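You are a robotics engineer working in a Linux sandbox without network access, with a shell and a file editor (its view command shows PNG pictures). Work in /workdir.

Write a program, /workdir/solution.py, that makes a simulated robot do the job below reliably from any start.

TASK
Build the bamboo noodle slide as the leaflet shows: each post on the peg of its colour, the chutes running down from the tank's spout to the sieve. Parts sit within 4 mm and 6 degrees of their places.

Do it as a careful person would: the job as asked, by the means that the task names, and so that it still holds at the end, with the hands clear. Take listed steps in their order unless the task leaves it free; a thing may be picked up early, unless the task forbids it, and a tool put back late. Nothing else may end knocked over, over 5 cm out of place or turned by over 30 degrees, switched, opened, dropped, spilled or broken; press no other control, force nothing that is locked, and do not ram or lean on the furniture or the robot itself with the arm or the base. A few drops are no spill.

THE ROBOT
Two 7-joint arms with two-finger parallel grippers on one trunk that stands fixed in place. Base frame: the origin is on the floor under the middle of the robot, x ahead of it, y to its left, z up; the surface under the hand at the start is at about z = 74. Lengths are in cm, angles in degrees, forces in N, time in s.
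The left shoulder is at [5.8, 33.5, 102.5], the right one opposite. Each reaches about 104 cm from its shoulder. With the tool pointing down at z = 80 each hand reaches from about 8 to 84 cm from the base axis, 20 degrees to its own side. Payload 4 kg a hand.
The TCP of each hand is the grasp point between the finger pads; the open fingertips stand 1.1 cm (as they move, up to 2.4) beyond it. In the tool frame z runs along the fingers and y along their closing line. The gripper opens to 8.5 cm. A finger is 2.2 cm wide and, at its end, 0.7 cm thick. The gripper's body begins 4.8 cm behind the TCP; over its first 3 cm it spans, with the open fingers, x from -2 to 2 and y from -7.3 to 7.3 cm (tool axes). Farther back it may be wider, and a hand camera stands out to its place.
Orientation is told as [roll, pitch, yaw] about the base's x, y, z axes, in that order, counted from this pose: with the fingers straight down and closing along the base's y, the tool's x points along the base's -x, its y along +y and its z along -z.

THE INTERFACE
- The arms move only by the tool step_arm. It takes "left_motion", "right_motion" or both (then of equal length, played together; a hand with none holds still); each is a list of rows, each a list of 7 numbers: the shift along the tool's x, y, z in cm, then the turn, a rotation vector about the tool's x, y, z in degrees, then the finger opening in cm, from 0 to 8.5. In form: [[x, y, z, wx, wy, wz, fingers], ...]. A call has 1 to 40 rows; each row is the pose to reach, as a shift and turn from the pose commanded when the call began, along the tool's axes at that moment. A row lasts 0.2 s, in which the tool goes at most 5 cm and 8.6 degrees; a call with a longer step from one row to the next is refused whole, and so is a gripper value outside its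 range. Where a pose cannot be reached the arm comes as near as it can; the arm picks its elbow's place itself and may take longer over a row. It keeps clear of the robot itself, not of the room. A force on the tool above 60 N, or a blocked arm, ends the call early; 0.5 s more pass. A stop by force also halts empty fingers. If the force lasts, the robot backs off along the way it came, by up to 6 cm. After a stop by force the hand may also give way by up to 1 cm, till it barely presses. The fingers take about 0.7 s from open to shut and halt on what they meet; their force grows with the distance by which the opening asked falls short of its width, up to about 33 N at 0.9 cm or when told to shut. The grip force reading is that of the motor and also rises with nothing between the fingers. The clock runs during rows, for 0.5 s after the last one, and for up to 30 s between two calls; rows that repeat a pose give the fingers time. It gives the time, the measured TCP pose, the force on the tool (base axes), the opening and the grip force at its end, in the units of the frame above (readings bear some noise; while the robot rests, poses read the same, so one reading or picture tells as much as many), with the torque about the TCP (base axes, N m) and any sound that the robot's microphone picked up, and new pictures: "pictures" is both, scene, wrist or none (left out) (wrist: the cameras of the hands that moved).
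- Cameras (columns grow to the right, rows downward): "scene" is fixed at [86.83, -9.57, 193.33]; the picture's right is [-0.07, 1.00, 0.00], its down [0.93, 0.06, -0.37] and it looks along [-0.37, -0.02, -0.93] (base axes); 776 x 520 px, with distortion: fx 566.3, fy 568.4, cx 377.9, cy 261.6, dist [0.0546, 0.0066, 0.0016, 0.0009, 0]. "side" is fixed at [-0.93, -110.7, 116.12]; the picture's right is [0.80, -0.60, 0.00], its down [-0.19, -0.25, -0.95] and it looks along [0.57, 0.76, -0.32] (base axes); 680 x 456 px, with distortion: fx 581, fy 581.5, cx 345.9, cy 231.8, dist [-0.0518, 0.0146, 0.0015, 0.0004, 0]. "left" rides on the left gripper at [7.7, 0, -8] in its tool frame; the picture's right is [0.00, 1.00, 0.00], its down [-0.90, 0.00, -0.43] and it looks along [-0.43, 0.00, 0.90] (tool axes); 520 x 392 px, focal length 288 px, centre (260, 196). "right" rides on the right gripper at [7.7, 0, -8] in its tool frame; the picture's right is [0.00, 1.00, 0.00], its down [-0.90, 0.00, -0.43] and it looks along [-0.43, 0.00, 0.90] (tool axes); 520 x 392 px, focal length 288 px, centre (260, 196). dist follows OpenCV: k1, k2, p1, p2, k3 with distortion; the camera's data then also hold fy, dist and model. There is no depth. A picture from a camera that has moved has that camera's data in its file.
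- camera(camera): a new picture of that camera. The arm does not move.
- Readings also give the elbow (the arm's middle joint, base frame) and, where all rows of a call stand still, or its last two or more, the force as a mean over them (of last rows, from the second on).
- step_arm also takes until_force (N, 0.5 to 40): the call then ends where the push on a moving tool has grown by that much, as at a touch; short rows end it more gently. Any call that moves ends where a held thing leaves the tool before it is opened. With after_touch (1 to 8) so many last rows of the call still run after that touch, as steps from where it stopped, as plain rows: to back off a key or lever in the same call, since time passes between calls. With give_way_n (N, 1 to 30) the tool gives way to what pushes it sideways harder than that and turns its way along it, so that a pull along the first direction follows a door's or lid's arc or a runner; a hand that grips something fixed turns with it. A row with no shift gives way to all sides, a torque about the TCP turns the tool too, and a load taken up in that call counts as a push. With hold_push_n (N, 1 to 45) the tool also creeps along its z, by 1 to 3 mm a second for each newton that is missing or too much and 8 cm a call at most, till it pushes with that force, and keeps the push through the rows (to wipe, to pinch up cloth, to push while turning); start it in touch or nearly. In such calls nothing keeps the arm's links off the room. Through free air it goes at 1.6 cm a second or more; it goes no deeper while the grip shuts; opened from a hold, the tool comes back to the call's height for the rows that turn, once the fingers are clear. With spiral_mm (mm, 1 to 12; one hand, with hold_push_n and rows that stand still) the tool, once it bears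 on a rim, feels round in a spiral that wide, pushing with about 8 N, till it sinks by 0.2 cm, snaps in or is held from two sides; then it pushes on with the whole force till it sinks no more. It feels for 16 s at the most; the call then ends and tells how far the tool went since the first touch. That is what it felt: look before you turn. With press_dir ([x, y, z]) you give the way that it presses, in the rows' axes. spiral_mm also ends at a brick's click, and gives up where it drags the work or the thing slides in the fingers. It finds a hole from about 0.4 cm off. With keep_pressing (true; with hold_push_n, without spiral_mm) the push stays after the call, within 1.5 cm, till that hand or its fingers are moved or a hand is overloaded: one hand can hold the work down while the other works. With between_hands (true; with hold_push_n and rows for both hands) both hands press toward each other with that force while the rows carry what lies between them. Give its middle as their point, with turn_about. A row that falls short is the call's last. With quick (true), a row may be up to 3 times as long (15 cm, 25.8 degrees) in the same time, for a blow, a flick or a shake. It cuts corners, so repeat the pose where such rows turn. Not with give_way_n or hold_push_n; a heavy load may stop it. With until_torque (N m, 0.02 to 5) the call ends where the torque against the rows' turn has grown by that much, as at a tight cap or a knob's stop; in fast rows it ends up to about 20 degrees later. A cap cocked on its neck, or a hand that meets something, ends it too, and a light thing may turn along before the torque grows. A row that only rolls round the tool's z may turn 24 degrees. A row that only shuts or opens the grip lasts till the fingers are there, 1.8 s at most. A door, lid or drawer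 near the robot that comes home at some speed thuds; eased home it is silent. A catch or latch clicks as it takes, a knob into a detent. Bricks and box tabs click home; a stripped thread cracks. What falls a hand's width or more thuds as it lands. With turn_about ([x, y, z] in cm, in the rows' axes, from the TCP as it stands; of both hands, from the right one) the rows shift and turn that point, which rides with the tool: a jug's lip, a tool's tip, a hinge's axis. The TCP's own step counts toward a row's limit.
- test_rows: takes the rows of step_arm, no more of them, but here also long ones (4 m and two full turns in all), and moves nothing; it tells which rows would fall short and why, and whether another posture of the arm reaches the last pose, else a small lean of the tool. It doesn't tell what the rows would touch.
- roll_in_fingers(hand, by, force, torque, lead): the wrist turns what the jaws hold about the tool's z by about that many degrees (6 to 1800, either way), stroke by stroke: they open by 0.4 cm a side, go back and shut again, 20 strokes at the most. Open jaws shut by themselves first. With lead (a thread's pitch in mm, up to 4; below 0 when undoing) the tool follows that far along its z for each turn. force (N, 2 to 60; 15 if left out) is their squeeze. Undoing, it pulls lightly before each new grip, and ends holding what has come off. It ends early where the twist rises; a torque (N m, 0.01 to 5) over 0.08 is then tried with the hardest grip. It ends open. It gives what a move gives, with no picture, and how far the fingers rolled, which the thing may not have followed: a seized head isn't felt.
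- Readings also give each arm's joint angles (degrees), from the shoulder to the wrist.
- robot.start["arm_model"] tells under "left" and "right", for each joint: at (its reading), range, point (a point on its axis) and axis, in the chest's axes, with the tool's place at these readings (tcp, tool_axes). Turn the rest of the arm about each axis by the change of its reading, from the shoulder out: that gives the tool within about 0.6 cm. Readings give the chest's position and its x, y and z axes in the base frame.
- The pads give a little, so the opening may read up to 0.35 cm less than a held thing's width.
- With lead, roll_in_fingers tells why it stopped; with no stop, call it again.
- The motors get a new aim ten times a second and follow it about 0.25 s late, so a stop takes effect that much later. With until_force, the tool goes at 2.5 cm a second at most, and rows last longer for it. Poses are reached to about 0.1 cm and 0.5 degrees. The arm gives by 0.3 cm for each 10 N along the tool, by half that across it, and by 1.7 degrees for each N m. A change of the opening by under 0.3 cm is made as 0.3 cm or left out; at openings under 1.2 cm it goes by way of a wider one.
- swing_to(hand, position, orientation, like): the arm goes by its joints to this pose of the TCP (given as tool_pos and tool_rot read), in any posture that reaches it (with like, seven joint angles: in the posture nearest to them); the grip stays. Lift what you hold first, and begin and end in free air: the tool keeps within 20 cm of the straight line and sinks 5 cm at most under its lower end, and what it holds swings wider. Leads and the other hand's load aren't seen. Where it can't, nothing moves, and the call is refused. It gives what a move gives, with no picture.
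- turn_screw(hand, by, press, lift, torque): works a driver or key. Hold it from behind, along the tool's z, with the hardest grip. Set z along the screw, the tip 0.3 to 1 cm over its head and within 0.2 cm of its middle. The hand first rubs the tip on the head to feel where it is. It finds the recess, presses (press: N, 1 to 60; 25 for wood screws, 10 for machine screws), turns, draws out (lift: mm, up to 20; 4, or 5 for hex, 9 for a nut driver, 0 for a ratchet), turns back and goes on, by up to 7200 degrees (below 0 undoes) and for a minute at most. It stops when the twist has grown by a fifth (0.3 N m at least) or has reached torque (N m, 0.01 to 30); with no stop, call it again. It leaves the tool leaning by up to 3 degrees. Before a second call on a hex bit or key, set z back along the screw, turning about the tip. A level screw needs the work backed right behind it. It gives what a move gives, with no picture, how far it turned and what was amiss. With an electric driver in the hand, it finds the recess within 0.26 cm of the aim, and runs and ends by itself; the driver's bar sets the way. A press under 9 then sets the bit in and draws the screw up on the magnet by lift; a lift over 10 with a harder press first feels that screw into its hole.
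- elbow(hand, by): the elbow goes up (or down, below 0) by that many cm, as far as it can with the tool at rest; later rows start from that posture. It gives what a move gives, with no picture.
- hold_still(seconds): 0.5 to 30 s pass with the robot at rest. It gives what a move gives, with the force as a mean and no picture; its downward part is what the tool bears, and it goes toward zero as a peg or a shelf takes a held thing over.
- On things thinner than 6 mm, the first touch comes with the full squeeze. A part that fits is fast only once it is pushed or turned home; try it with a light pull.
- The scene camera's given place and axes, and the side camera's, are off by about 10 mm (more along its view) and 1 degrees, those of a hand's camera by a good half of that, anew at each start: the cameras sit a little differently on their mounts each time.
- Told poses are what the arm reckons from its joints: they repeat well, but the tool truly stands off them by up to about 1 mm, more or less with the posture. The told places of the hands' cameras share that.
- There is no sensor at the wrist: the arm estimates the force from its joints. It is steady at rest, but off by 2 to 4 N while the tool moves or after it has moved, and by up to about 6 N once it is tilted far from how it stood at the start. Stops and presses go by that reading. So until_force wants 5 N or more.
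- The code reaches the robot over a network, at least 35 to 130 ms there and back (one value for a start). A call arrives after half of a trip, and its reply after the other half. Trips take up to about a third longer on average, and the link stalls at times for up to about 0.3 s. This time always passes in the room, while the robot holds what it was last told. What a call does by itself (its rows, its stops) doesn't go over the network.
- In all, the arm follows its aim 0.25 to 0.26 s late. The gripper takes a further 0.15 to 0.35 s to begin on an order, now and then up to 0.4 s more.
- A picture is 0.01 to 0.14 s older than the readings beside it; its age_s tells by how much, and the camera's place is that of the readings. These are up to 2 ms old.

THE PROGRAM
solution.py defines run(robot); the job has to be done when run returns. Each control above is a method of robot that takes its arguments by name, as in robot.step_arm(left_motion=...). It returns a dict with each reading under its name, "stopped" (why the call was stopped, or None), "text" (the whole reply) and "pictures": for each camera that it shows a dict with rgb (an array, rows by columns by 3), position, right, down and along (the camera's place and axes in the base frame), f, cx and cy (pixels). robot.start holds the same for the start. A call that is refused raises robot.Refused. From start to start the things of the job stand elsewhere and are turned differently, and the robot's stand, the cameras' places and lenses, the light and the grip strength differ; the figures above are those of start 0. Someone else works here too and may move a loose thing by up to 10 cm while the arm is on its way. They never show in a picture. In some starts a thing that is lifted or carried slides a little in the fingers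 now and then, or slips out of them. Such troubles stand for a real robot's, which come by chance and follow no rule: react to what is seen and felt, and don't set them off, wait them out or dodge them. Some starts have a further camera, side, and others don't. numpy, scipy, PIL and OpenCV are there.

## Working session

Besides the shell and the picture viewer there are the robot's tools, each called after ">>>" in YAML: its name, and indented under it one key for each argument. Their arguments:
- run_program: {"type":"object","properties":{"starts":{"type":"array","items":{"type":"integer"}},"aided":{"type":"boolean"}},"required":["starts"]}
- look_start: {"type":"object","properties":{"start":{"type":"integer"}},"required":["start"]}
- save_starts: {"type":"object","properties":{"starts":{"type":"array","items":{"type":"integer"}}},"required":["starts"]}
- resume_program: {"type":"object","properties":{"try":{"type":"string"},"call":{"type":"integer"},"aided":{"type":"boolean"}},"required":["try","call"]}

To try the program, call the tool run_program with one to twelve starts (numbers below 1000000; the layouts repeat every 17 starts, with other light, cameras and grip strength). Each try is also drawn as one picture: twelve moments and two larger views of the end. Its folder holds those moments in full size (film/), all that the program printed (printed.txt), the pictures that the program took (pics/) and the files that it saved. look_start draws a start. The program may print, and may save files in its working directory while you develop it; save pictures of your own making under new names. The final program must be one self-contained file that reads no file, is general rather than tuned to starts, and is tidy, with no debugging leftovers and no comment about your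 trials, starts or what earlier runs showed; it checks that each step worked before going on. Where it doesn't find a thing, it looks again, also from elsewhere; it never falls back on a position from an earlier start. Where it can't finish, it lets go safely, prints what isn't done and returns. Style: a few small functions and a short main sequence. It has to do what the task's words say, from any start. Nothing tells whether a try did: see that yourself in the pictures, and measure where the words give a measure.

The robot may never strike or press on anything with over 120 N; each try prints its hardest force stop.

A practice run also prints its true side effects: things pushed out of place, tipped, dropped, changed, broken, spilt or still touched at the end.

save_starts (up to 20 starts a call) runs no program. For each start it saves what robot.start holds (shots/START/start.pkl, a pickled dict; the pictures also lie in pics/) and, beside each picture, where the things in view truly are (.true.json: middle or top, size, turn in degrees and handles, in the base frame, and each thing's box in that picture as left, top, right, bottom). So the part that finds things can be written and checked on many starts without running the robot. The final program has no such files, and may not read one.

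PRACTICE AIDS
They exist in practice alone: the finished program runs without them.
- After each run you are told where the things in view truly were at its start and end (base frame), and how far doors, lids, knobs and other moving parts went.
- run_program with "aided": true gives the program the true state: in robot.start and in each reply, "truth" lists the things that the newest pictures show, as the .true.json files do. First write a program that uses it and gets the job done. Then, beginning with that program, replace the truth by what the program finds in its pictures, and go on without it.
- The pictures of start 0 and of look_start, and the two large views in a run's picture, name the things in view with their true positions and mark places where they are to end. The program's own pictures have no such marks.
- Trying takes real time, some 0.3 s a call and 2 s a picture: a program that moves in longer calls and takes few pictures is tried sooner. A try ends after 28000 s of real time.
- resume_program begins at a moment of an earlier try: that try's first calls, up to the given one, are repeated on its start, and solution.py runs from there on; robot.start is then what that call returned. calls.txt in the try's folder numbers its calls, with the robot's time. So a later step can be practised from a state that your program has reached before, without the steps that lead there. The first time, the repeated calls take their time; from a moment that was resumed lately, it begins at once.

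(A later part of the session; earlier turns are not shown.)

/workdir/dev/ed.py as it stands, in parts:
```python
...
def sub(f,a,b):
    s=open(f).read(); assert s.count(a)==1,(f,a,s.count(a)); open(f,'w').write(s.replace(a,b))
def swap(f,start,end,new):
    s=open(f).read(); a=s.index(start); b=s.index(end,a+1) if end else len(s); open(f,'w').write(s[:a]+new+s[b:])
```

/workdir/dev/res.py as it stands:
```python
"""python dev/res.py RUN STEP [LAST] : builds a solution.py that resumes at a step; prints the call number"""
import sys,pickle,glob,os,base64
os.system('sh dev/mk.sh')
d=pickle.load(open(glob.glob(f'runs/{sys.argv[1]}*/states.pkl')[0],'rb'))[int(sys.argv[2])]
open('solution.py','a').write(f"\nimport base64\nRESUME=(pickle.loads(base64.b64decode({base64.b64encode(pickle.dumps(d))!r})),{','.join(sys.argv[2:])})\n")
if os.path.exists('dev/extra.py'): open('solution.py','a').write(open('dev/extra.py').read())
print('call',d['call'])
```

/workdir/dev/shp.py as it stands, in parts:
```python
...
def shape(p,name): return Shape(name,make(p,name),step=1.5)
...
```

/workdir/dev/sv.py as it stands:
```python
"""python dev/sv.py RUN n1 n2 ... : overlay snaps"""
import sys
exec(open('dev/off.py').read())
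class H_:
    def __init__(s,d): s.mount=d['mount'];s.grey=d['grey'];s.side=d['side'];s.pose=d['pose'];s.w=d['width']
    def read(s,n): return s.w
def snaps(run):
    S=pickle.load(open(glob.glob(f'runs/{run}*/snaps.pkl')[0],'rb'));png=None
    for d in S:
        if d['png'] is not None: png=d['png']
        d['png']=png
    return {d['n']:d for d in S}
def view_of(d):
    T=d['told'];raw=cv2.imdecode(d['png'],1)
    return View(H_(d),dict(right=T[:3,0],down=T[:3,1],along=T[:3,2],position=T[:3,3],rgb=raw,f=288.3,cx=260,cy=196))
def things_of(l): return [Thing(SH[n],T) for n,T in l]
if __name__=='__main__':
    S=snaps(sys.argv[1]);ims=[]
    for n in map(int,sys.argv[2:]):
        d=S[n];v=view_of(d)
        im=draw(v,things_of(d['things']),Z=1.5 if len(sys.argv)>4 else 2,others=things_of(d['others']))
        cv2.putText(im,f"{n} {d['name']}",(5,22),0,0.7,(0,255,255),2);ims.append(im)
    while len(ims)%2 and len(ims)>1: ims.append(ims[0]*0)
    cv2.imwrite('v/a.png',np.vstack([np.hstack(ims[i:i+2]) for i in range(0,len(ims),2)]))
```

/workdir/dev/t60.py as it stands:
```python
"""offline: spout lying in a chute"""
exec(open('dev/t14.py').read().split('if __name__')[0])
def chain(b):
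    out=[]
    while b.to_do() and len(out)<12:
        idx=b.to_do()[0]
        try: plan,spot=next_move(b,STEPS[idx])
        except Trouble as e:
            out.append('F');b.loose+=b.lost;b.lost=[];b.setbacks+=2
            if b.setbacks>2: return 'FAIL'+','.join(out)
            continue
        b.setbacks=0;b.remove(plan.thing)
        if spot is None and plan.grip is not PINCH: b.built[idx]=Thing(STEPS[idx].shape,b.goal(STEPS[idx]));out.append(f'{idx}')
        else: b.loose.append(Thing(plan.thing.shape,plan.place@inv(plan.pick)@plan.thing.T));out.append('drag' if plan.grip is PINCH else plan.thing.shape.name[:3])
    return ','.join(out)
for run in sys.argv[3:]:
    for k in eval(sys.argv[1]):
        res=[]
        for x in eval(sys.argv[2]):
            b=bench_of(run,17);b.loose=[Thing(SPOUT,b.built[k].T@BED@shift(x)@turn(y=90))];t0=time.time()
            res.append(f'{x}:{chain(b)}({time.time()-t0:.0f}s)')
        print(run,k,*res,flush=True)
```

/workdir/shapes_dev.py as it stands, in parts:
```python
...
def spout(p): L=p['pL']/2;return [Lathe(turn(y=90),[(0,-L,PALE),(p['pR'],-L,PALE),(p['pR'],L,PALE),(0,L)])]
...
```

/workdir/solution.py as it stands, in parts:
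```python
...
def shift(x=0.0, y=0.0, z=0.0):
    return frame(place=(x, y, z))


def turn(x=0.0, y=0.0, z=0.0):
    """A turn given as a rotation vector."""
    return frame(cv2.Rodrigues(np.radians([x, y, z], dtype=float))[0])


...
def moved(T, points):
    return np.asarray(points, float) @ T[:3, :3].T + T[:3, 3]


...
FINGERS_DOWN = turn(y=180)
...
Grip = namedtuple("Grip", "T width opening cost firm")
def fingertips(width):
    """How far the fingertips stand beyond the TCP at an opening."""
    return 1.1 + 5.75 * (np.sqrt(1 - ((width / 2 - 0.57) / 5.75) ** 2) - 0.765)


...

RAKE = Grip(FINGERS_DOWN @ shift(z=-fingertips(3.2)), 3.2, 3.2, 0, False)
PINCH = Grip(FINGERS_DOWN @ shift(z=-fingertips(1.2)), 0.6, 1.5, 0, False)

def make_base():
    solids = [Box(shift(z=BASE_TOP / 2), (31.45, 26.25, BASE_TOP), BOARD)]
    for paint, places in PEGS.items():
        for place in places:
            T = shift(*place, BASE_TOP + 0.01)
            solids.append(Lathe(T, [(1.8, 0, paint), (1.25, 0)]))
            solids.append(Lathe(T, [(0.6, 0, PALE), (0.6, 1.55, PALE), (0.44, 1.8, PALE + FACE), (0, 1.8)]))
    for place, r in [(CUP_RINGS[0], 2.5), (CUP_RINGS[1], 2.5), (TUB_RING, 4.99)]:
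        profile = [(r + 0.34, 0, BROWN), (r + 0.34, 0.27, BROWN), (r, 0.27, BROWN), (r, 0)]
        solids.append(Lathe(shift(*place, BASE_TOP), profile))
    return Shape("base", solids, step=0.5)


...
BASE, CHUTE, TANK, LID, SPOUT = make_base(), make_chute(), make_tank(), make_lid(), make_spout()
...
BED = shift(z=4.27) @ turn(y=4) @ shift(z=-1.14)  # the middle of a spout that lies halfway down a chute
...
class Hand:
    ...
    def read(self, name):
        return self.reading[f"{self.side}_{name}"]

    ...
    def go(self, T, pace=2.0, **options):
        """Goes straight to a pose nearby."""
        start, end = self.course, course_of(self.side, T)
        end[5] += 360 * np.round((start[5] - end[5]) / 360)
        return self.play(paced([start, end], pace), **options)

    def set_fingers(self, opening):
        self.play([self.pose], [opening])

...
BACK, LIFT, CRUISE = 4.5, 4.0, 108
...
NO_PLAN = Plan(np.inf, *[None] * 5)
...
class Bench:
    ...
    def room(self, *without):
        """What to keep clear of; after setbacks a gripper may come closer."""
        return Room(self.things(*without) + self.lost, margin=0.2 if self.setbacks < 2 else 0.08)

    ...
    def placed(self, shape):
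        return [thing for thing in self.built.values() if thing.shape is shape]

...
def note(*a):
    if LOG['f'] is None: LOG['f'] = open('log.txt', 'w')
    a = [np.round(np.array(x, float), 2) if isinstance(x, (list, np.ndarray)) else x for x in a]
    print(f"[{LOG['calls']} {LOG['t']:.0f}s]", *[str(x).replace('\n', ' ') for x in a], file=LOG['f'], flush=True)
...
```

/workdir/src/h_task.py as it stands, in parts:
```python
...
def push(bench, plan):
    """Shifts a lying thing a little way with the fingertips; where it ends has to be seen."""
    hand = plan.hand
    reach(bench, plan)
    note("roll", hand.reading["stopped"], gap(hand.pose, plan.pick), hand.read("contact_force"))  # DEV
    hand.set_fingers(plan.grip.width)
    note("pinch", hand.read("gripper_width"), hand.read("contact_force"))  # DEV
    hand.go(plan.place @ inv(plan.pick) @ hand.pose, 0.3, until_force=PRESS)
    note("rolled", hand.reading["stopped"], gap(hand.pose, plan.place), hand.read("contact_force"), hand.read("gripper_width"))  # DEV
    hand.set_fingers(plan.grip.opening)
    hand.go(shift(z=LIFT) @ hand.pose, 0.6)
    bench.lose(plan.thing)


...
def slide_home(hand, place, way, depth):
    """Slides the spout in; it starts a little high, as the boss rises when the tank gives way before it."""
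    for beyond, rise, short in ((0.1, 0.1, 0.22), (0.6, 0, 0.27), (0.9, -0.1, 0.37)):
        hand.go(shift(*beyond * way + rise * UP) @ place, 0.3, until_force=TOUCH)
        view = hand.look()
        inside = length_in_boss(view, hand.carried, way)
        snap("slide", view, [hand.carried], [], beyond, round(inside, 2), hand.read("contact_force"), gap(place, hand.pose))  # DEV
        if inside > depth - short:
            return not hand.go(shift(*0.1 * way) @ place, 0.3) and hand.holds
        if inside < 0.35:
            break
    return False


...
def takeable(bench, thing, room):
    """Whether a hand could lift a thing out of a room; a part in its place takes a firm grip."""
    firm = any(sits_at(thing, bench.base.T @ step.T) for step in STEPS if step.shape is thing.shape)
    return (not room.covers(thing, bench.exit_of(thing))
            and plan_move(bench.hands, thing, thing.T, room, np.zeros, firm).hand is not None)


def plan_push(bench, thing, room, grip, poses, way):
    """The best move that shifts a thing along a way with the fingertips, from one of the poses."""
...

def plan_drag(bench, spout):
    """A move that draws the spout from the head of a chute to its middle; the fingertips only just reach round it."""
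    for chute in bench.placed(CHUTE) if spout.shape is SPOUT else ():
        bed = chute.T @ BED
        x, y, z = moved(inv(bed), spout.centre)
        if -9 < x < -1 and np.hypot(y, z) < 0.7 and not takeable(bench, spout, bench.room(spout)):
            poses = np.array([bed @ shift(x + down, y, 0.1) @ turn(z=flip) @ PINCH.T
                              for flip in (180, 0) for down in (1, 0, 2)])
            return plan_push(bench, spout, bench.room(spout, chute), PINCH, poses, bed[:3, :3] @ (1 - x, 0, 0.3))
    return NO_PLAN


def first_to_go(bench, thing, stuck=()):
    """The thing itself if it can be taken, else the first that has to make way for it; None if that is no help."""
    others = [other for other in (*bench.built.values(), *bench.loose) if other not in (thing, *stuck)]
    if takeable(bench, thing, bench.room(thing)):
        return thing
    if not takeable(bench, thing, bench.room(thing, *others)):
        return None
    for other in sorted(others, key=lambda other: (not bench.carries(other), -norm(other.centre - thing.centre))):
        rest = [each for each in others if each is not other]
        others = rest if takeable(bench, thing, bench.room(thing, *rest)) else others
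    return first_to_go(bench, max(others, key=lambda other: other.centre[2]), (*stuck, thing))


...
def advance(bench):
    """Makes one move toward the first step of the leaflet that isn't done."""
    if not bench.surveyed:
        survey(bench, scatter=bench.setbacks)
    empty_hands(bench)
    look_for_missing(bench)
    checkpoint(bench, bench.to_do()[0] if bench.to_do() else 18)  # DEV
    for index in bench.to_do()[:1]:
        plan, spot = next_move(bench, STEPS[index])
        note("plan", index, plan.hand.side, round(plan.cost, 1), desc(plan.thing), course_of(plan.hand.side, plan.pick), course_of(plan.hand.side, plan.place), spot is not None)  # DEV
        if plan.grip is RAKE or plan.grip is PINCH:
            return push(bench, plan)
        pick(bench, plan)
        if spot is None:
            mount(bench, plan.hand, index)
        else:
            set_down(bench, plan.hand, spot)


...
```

>>> resume_program:
  try: "040_start74"
  call: 302

```text
start 74: the program ran to its end; ended at 746 s after 12 calls; force stops 0; side effects: none; picture: runs/047_start74/film.png
truly, at the start (base frame, cm): noodle slide base middle [46.6, -23.3, 75.7], turned -90.0 degrees; red-banded bamboo post middle [47.5, -2.7, 77.3], turned 106.0 degrees; red-banded bamboo post middle [33.0, 22.4, 75.2], turned -3.0 degrees; yellow-banded bamboo post middle [51.0, 4.2, 79.2], turned -90.0 degrees; yellow-banded bamboo post middle [74.9, 17.2, 78.4], turned -128.0 degrees; blue-banded bamboo post middle [51.0, 10.4, 81.1], turned -90.0 degrees; blue-banded bamboo post middle [57.8, 10.4, 81.1], turned -90.0 degrees; white-banded bamboo post middle [51.0, 16.6, 82.8], turned -90.0 degrees; white-banded bamboo post middle [57.8, 16.6, 82.8], turned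 -90.0 degrees; bamboo chute middle [46.9, -55.1, 77.2], turned 92.0 degrees; bamboo chute middle [53.7, -54.8, 77.2], turned 92.0 degrees; bamboo chute middle [60.5, -54.6, 77.2], turned -88.0 degrees; bamboo water tank middle [39.5, 21.9, 78.5], turned -4.0 degrees; cane spout middle [63.5, 23.6, 74.6], turned 13.0 degrees; tank lid middle [55.0, 25.6, 75.3], turned 148.0 degrees; striped dipping cup middle [40.7, 2.6, 77.1], turned 171.0 degrees
truly, at the end (base frame, cm): noodle slide base middle [46.6, -23.3, 75.7], turned -90.0 degrees; red-banded bamboo post middle [37.4, -32.4, 78.1], turned 120.0 degrees; red-banded bamboo post middle [37.5, -21.4, 78.1], turned -134.0 degrees; yellow-banded bamboo post middle [53.0, -33.9, 80.0], turned -90.0 degrees; yellow-banded bamboo post middle [42.0, -33.8, 80.0], turned 172.0 degrees; blue-banded bamboo post middle [54.8, -18.4, 81.9], turned -90.0 degrees; blue-banded bamboo post middle [54.8, -29.3, 81.9], turned 75.0 degrees; white-banded bamboo post middle [52.2, -11.2, 83.6], turned -90.0 degrees; white-banded bamboo post middle [57.4, -11.2, 83.6], turned -90.0 degrees; bamboo chute middle [37.4, -27.0, 82.0], turned 90.0 degrees; bamboo chute middle [47.5, -33.9, 85.8], turned 180.0 degrees; bamboo chute middle [54.8, -23.9, 89.6], turned -90.0 degrees; bamboo water tank middle [54.9, -12.0, 94.6], turned -90.0 degrees; cane spout middle [54.9, -16.9, 93.9], turned -89.0 degrees; tank lid middle [54.9, -11.1, 99.2], turned 88.0 degrees; striped dipping cup middle [47.2, -19.6, 77.9], turned 168.0 degrees
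Traceback (most recent call last):
  File "solution.py", line 2086, in run
    try: real_run(Proxy(robot))
         ~~~~~~~~^^^^^^^^^^^^^^
  File "solution.py", line 2021, in run
    build(bench, robot.Refused)
    ~~~~~^^^^^^^^^^^^^^^^^^^^^^
  File "solution.py", line 1992, in build
    advance(bench)
    ~~~~~~~^^^^^^^
  File "solution.py", line 2108, in advance
    raise SystemExit
SystemExit
```

```bash
cd /workdir && head -4 runs/047_start74/log.txt | cut -c1-150; python dev/sv.py 047_start74 1 2 3 6; python -c "
import cv2; im=cv2.imread('v/a.png'); h,w=im.shape[0]//2,im.shape[1]//2
import numpy as np
cv2.imwrite('v/a.png',np.hstack([im[r*h:r*h+420,c*w+170:c*w+560] for r in (0,1) for c in (0,1)]))"
```

```text
[303 0s] held #1 [ 1.  -1.6  0.4] spout [ 54.74 -16.6   94.02] yaw 64.5 tilt 90.0 
[305 739s] back #2 [ 0.7 -1.5  0.8] spout [ 54.74 -16.6   94.02] yaw 64.5 tilt 90.0 
[307 740s] open #3 [ 0.4 -1.2  0.2] spout [ 54.74 -16.6   94.02] yaw 64.5 tilt 90.0 
[309 742s] open #4 [-0.1  0.2  0.6] spout [ 54.74 -16.6   94.02] yaw 64.5 tilt 90.0 
```

View /workdir/v/a.png

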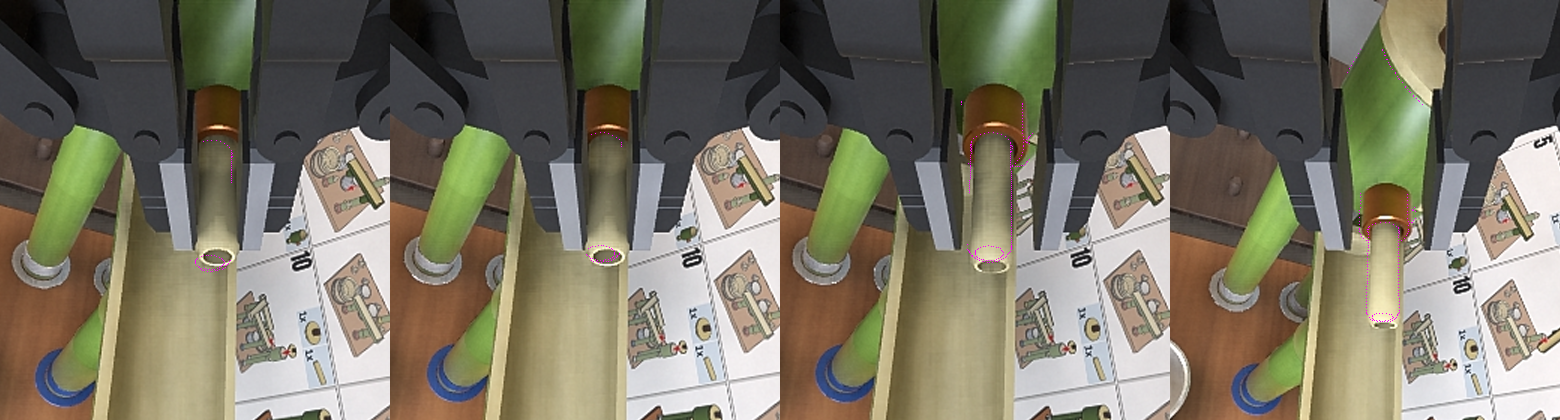

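```bash
cd /workdir && cat > /tmp/e4.py <<'EOF'
exec(open('dev/ed.py').read())
sub(H, '''    """Slides the spout in; it starts a little high, as the boss rises when the tank gives way before it."""
''', '''    """Slides the spout in; it starts a little high, as the boss rises when the tank gives way before it.

    After a longer push the hand eases back till the tank stands upright, so that it doesn't spring back when let go.
    """
''')
sub(H, '''            return not hand.go(shift(*0.1 * way) @ place, 0.3) and hand.holds
''', '''            eased = min(inside - depth + 0.05, 0.1) if beyond > 0.1 else beyond
            return not hand.go(shift(*eased * way) @ place, 0.3) and hand.holds
''')
swap(B, 'RAKE = Grip', '\n\n\ndef make_base', '''RAKE, STRADDLE = (Grip(FINGERS_DOWN @ shift(z=-fingertips(width)), width, width, 0, False) for width in (3.2, 0.7))''')
swap(H, 'def plan_drag(', 'def first_to_go(', '''def plan_drag(bench, spout):
    """A move that draws the spout away from the head of a chute; the fingertips bear on it, less and less hard."""
    for chute in bench.placed(CHUTE) if spout.shape is SPOUT else ():
        bed = chute.T @ BED
        x, y, z = moved(inv(bed), spout.centre)
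        if -9 < x < 0 and np.hypot(y, z) < 0.7 and not takeable(bench, spout, bench.room(spout)):
            poses = np.array([bed @ shift(x + down, y, 0.27) @ turn(z=flip) @ STRADDLE.T
                              for flip in (180, 0) for down in (0, 1, 2)])
            return plan_push(bench, spout, bench.room(spout, chute), STRADDLE, poses, bed[:3, :3] @ (4, 0, 0.12))
    return NO_PLAN


''')
sub(H, '''    hand.set_fingers(plan.grip.width)
    note("pinch", hand.read("gripper_width"), hand.read("contact_force"))  # DEV
''', '')
sub(H, '''    hand.set_fingers(plan.grip.opening)
    hand.go(shift(z=LIFT) @ hand.pose, 0.6)
''', '''    hand.go(shift(z=LIFT) @ hand.pose, 0.3)
''')
sub(H, 'plan.grip is PINCH', 'plan.grip is STRADDLE')
EOF
python /tmp/e4.py; sed -i 's/PINCH/STRADDLE/g' dev/t60.py; sed -n '/^def push/,/^def let_go/p' src/h_task.py; grep -n "def plan_drag" -B22 src/h_task.py | head -5; python dev/stage74.py drop; cat >> solution.py <<'EOF'
real_pick = pick
def pick(bench, plan): note('PICK'); raise SystemExit
EOF
```

```text
def push(bench, plan):
    """Shifts a lying thing a little way with the fingertips; where it ends has to be seen."""
    hand = plan.hand
    reach(bench, plan)
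    note("roll", hand.reading["stopped"], gap(hand.pose, plan.pick), hand.read("contact_force"))  # DEV
    hand.go(plan.place @ inv(plan.pick) @ hand.pose, 0.3, until_force=PRESS)
    note("rolled", hand.reading["stopped"], gap(hand.pose, plan.place), hand.read("contact_force"), hand.read("gripper_width"))  # DEV
    hand.go(shift(z=LIFT) @ hand.pose, 0.3)
    bench.lose(plan.thing)


def let_go(hand):
298-    plans = [NO_PLAN]
299-    for hand in bench.hands:
300-        costs = strain(hand.side, poses) + np.arange(len(poses)) / 4 + bench.whims(len(poses))
301-        costs += [room.crowding(hand.side, shift(*way) @ T, grip) for T in poses]
302-        cost, T = room.cheapest(hand.side, poses, costs, grip)
2089 solution.py
call 283
```

>>> resume_program:
  try: "040_start74"
  call: 297

```text
start 74: the program ran to its end; ended at 1268 s after 157 calls; force stops 0; side effects: none; picture: runs/048_start74/film.png
truly, at the start (base frame, cm): noodle slide base middle [46.6, -23.3, 75.7], turned -90.0 degrees; red-banded bamboo post middle [47.5, -2.7, 77.3], turned 106.0 degrees; red-banded bamboo post middle [33.0, 22.4, 75.2], turned -3.0 degrees; yellow-banded bamboo post middle [51.0, 4.2, 79.2], turned -90.0 degrees; yellow-banded bamboo post middle [74.9, 17.2, 78.4], turned -128.0 degrees; blue-banded bamboo post middle [51.0, 10.4, 81.1], turned -90.0 degrees; blue-banded bamboo post middle [57.8, 10.4, 81.1], turned -90.0 degrees; white-banded bamboo post middle [51.0, 16.6, 82.8], turned -90.0 degrees; white-banded bamboo post middle [57.8, 16.6, 82.8], turned -90.0 degrees; bamboo chute middle [46.9, -55.1, 77.2], turned 92.0 degrees; bamboo chute middle [53.7, -54.8, 77.2], turned 92.0 degrees; bamboo chute middle [60.5, -54.6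, 77.2], turned -88.0 degrees; bamboo water tank middle [39.5, 21.9, 78.5], turned -4.0 degrees; cane spout middle [63.5, 23.6, 74.6], turned 13.0 degrees; tank lid middle [55.0, 25.6, 75.3], turned 148.0 degrees; striped dipping cup middle [40.7, 2.6, 77.1], turned 171.0 degrees
truly, at the end (base frame, cm): noodle slide base middle [46.6, -23.3, 75.7], turned -90.0 degrees; red-banded bamboo post middle [37.4, -32.4, 78.1], turned 120.0 degrees; red-banded bamboo post middle [37.5, -21.4, 78.1], turned -134.0 degrees; yellow-banded bamboo post middle [53.0, -33.9, 80.0], turned -90.0 degrees; yellow-banded bamboo post middle [42.0, -33.8, 80.0], turned 172.0 degrees; blue-banded bamboo post middle [54.8, -18.4, 81.9], turned -90.0 degrees; blue-banded bamboo post middle [54.8, -29.3, 81.9], turned 75.0 degrees; white-banded bamboo post middle [52.3, -11.2, 83.6], turned -90.0 degrees; white-banded bamboo post middle [57.5, -11.2, 83.6], turned -90.0 degrees; bamboo chute middle [37.4, -27.0, 82.0], turned 90.0 degrees; bamboo chute middle [47.5, -33.9, 85.8], turned 180.0 degrees; bamboo chute middle [54.8, -23.9, 89.6], turned -90.0 degrees; bamboo water tank middle [54.9, -12.0, 94.6], turned -90.0 degrees; cane spout middle [54.8, -18.7, 90.6], turned -90.0 degrees; tank lid middle [54.9, -11.1, 99.2], turned 88.0 degrees; striped dipping cup middle [47.2, -19.6, 77.9], turned 168.0 degrees
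Trying again: the spout does not sit in its place.
Stopped: the spout could not be put in its place.
Not in place: spout.
```

```bash
cd /workdir; grep -v travel runs/048_start74/log.txt | cut -c1-150 | sed -n 8,24p
```

```text
[316 775s] search 0.53 spout [ 54.75 -17.72  90.71] yaw 89.9 tilt 94.0 
[316 775s] STEP 17
[316 775s] plan 17 right 0.7 spout [ 54.75 -17.72  90.71] yaw 89.9 tilt 94.0 [ 54.75 -18.91  93.39   4.    -0.01  89.87] [ 54.74 -22.91  93.23   4.   
[318 789s] measure #5 0.57 [ 0.04  0.01 -0.01 -0.24  0.    0.02] spout [ 54.79 -17.7   90.7 ] yaw 89.9 tilt 93.7 
[319 791s] roll None [-0.06 -0.08 -0.03  0.3  -0.2   0.05] [-0.7  2.3  0.8]
[320 795s] rolled None [-0.11 -0.07 -0.08  0.3  -0.1   0.06] [ 1.1  2.5 -0.2] 0.67
[327 812s] search 0.55 spout [ 54.75 -17.77  90.72] yaw 89.8 tilt 93.9 
[327 812s] plan 17 right 0.1 spout [ 54.75 -17.77  90.72] yaw 89.8 tilt 93.9 [ 54.75 -17.96  93.45   4.    -0.01  89.87] [ 54.74 -21.96  93.3    4.   
[330 827s] measure #6 0.55 [ 0.05  0.02 -0.01 -0.03 -0.01  0.23] spout [ 54.8  -17.74  90.71] yaw 89.9 tilt 93.8 
[331 830s] roll None [-0.02 -0.02  0.01  0.1  -0.1  -0.14] [1.  1.9 2. ]
[332 834s] rolled None [-0.07 -0.05  0.05  0.1  -0.   -0.13] [-0.8  1.1  1. ] 0.63
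[339 851s] search 0.57 spout [ 54.7  -18.04  90.69] yaw 89.9 tilt 94.3 
[339 851s] plan 17 right 0.0 spout [ 54.7  -18.04  90.69] yaw 89.9 tilt 94.3 [ 54.7  -18.23  93.44   4.    -0.01  89.87] [ 54.69 -22.23  93.28   4.   
[342 869s] measure #7 0.54 [ 0.07  0.02 -0.01 -0.08 -0.    0.02] spout [ 54.77 -18.02  90.69] yaw 89.9 tilt 94.2 
[343 872s] roll None [-0.05 -0.03  0.03 -0.2   0.2  -0.42] [2.1 0.7 1.1]
[344 876s] rolled None [-0.04 -0.01 -0.02 -0.2   0.3  -0.31] [ 0.1  2.3 -0.6] 0.63
[352 894s] search 0.54 spout [ 54.76 -18.18  90.71] yaw 89.9 tilt 93.4 
```

```bash
cd /workdir && ls && ls src dev && wc -l src/* && cat dev/mk.sh && cat dev/stage74.py
```

```text
calib0.py
dev
fitshape.py
fs1.py
fs2.py
fs3.py
lib0.py
mont.py
p1.pkl
p2.pkl
p3.pkl
pics
runs
shapes_dev.py
shots
solution.py
src
start0
util.py
v
dev:
all4.sh
cal0.pkl
cal1.pkl
cal10.pkl
cal11.pkl
cal12.pkl
cal13.pkl
cal14.pkl
cal15.pkl
cal16.pkl
cal2.pkl
cal3.pkl
cal4.pkl
cal5.pkl
cal6.pkl
cal7.pkl
cal8.pkl
cal9.pkl
ed.py
ends.py
extra_spout.py
found0.pkl
found1.pkl
found10.pkl
found11.pkl
found12.pkl
found13.pkl
found14.pkl
found15.pkl
found16.pkl
found2.pkl
found3.pkl
found4.pkl
found5.pkl
found6.pkl
found7.pkl
found8.pkl
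found9.pkl
miss.py
mk.sh
ms.py
off.py
ortho.py
pix.pkl
res.py
rp.py
shp.py
stage74.py
stage74b.py
stage_roll.py
survey0.py
sv.py
t1.py
t10.py
t11.py
t12.py
t13.py
t14.py
t15.py
t16.py
t17.py
t18.py
t19.py
t2.py
t20.py
t21.py
t22.py
t23.py
t24.py
t25.py
t26.py
t27.py
t28.py
t29.py
t3.py
t30.py
t31.py
t32.py
t4.py
t40.py
t41.py
t42.py
t43.py
t44.py
t45.py
t46.py
t5.py
t50.py
t6.py
t60.py
t61.py
t7.py
t8.py
t9.py
tail.py
tr.sh
z.py
z2.py

src:
a_geometry.py
b_parts.py
c_sight.py
d_arm.py
e_bench.py
f_plan.py
g_look.py
h_task.py
   225 src/a_geometry.py
   210 src/b_parts.py
   314 src/c_sight.py
   138 src/d_arm.py
   168 src/e_bench.py
   224 src/f_plan.py
   291 src/g_look.py
   456 src/h_task.py
  2026 total
cd /workdir; if [ "$1" = final ]; then cat src/*.py | grep -v '# DEV$' > solution.py; else cat src/*.py dev/tail.py > solution.py; fi; python -c "import solution"; wc -l solution.py
"""python dev/stage74.py MODE"""
import sys,os,pickle,base64
os.system('python dev/res.py 040_start74 17')
S={d['n']:d for d in pickle.load(open('runs/040_start74/snaps.pkl','rb'))}
D=dict(load=S[91]['things'][0][1],pose=S[91]['pose'],site=S[92]['things'],tank=S[93]['things'][0][1])
open('solution.py','a').write(f"""
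MODE={sys.argv[1]!r}
D=pickle.loads(base64.b64decode({base64.b64encode(pickle.dumps(D))!r}))
RESUME[0]['call']=297
real_advance = advance
STAGED = []
def advance(bench):
    if not STAGED:
        STAGED.append(1)
        survey(bench, 0)
        bench.loose = []
        bench.move_base(D['site'][0][1] @ inv(bench.base.T))
        bench.built[15].T = D['tank']
        hand = bench.hands[1]; hand.opening = 0; bench.hands[0].opening = 8.5
        hand.load = Thing(SPOUT, inv(D['pose']) @ D['load']); hand.grip = next(g for g in SPOUT.grips if abs(g.opening - 2.1) < 0.01)
        step = STEPS[17]; way = bench.way(step)
        place = placement(bench, hand, bench.goal(step), per_degree=1)
        note('hover', gap(hand.pose, shift(*-way * 2.7) @ place))
        snap('hover', hand.look(), [hand.carried, bench.built[15]], [])
        if MODE == 'drop':
            hand.go(shift(*-way * 1.4) @ place, 0.3)
        else:
            note('home', slide_home(hand, place, way, step.depth))
        snap('back', hand.look(), [hand.carried, bench.built[15]], [])
        bench.built[17] = Thing(step.shape, bench.goal(step))
        if MODE == 'slow':
            hand.set_fingers(hand.grip.opening)
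            hand.load = None
            for k in range(6):
                snap('open', hand.look(), [bench.built[17], bench.built[15]], [], hand.read('contact_force'))
                hand.go(hand.pose @ shift(z=-0.75), 1.2)
        else:
            let_go(hand)
        note('STAGED')
        return confirm(bench, 17, [hand.look()], aside=0.3)
    return real_advance(bench)
""")
```

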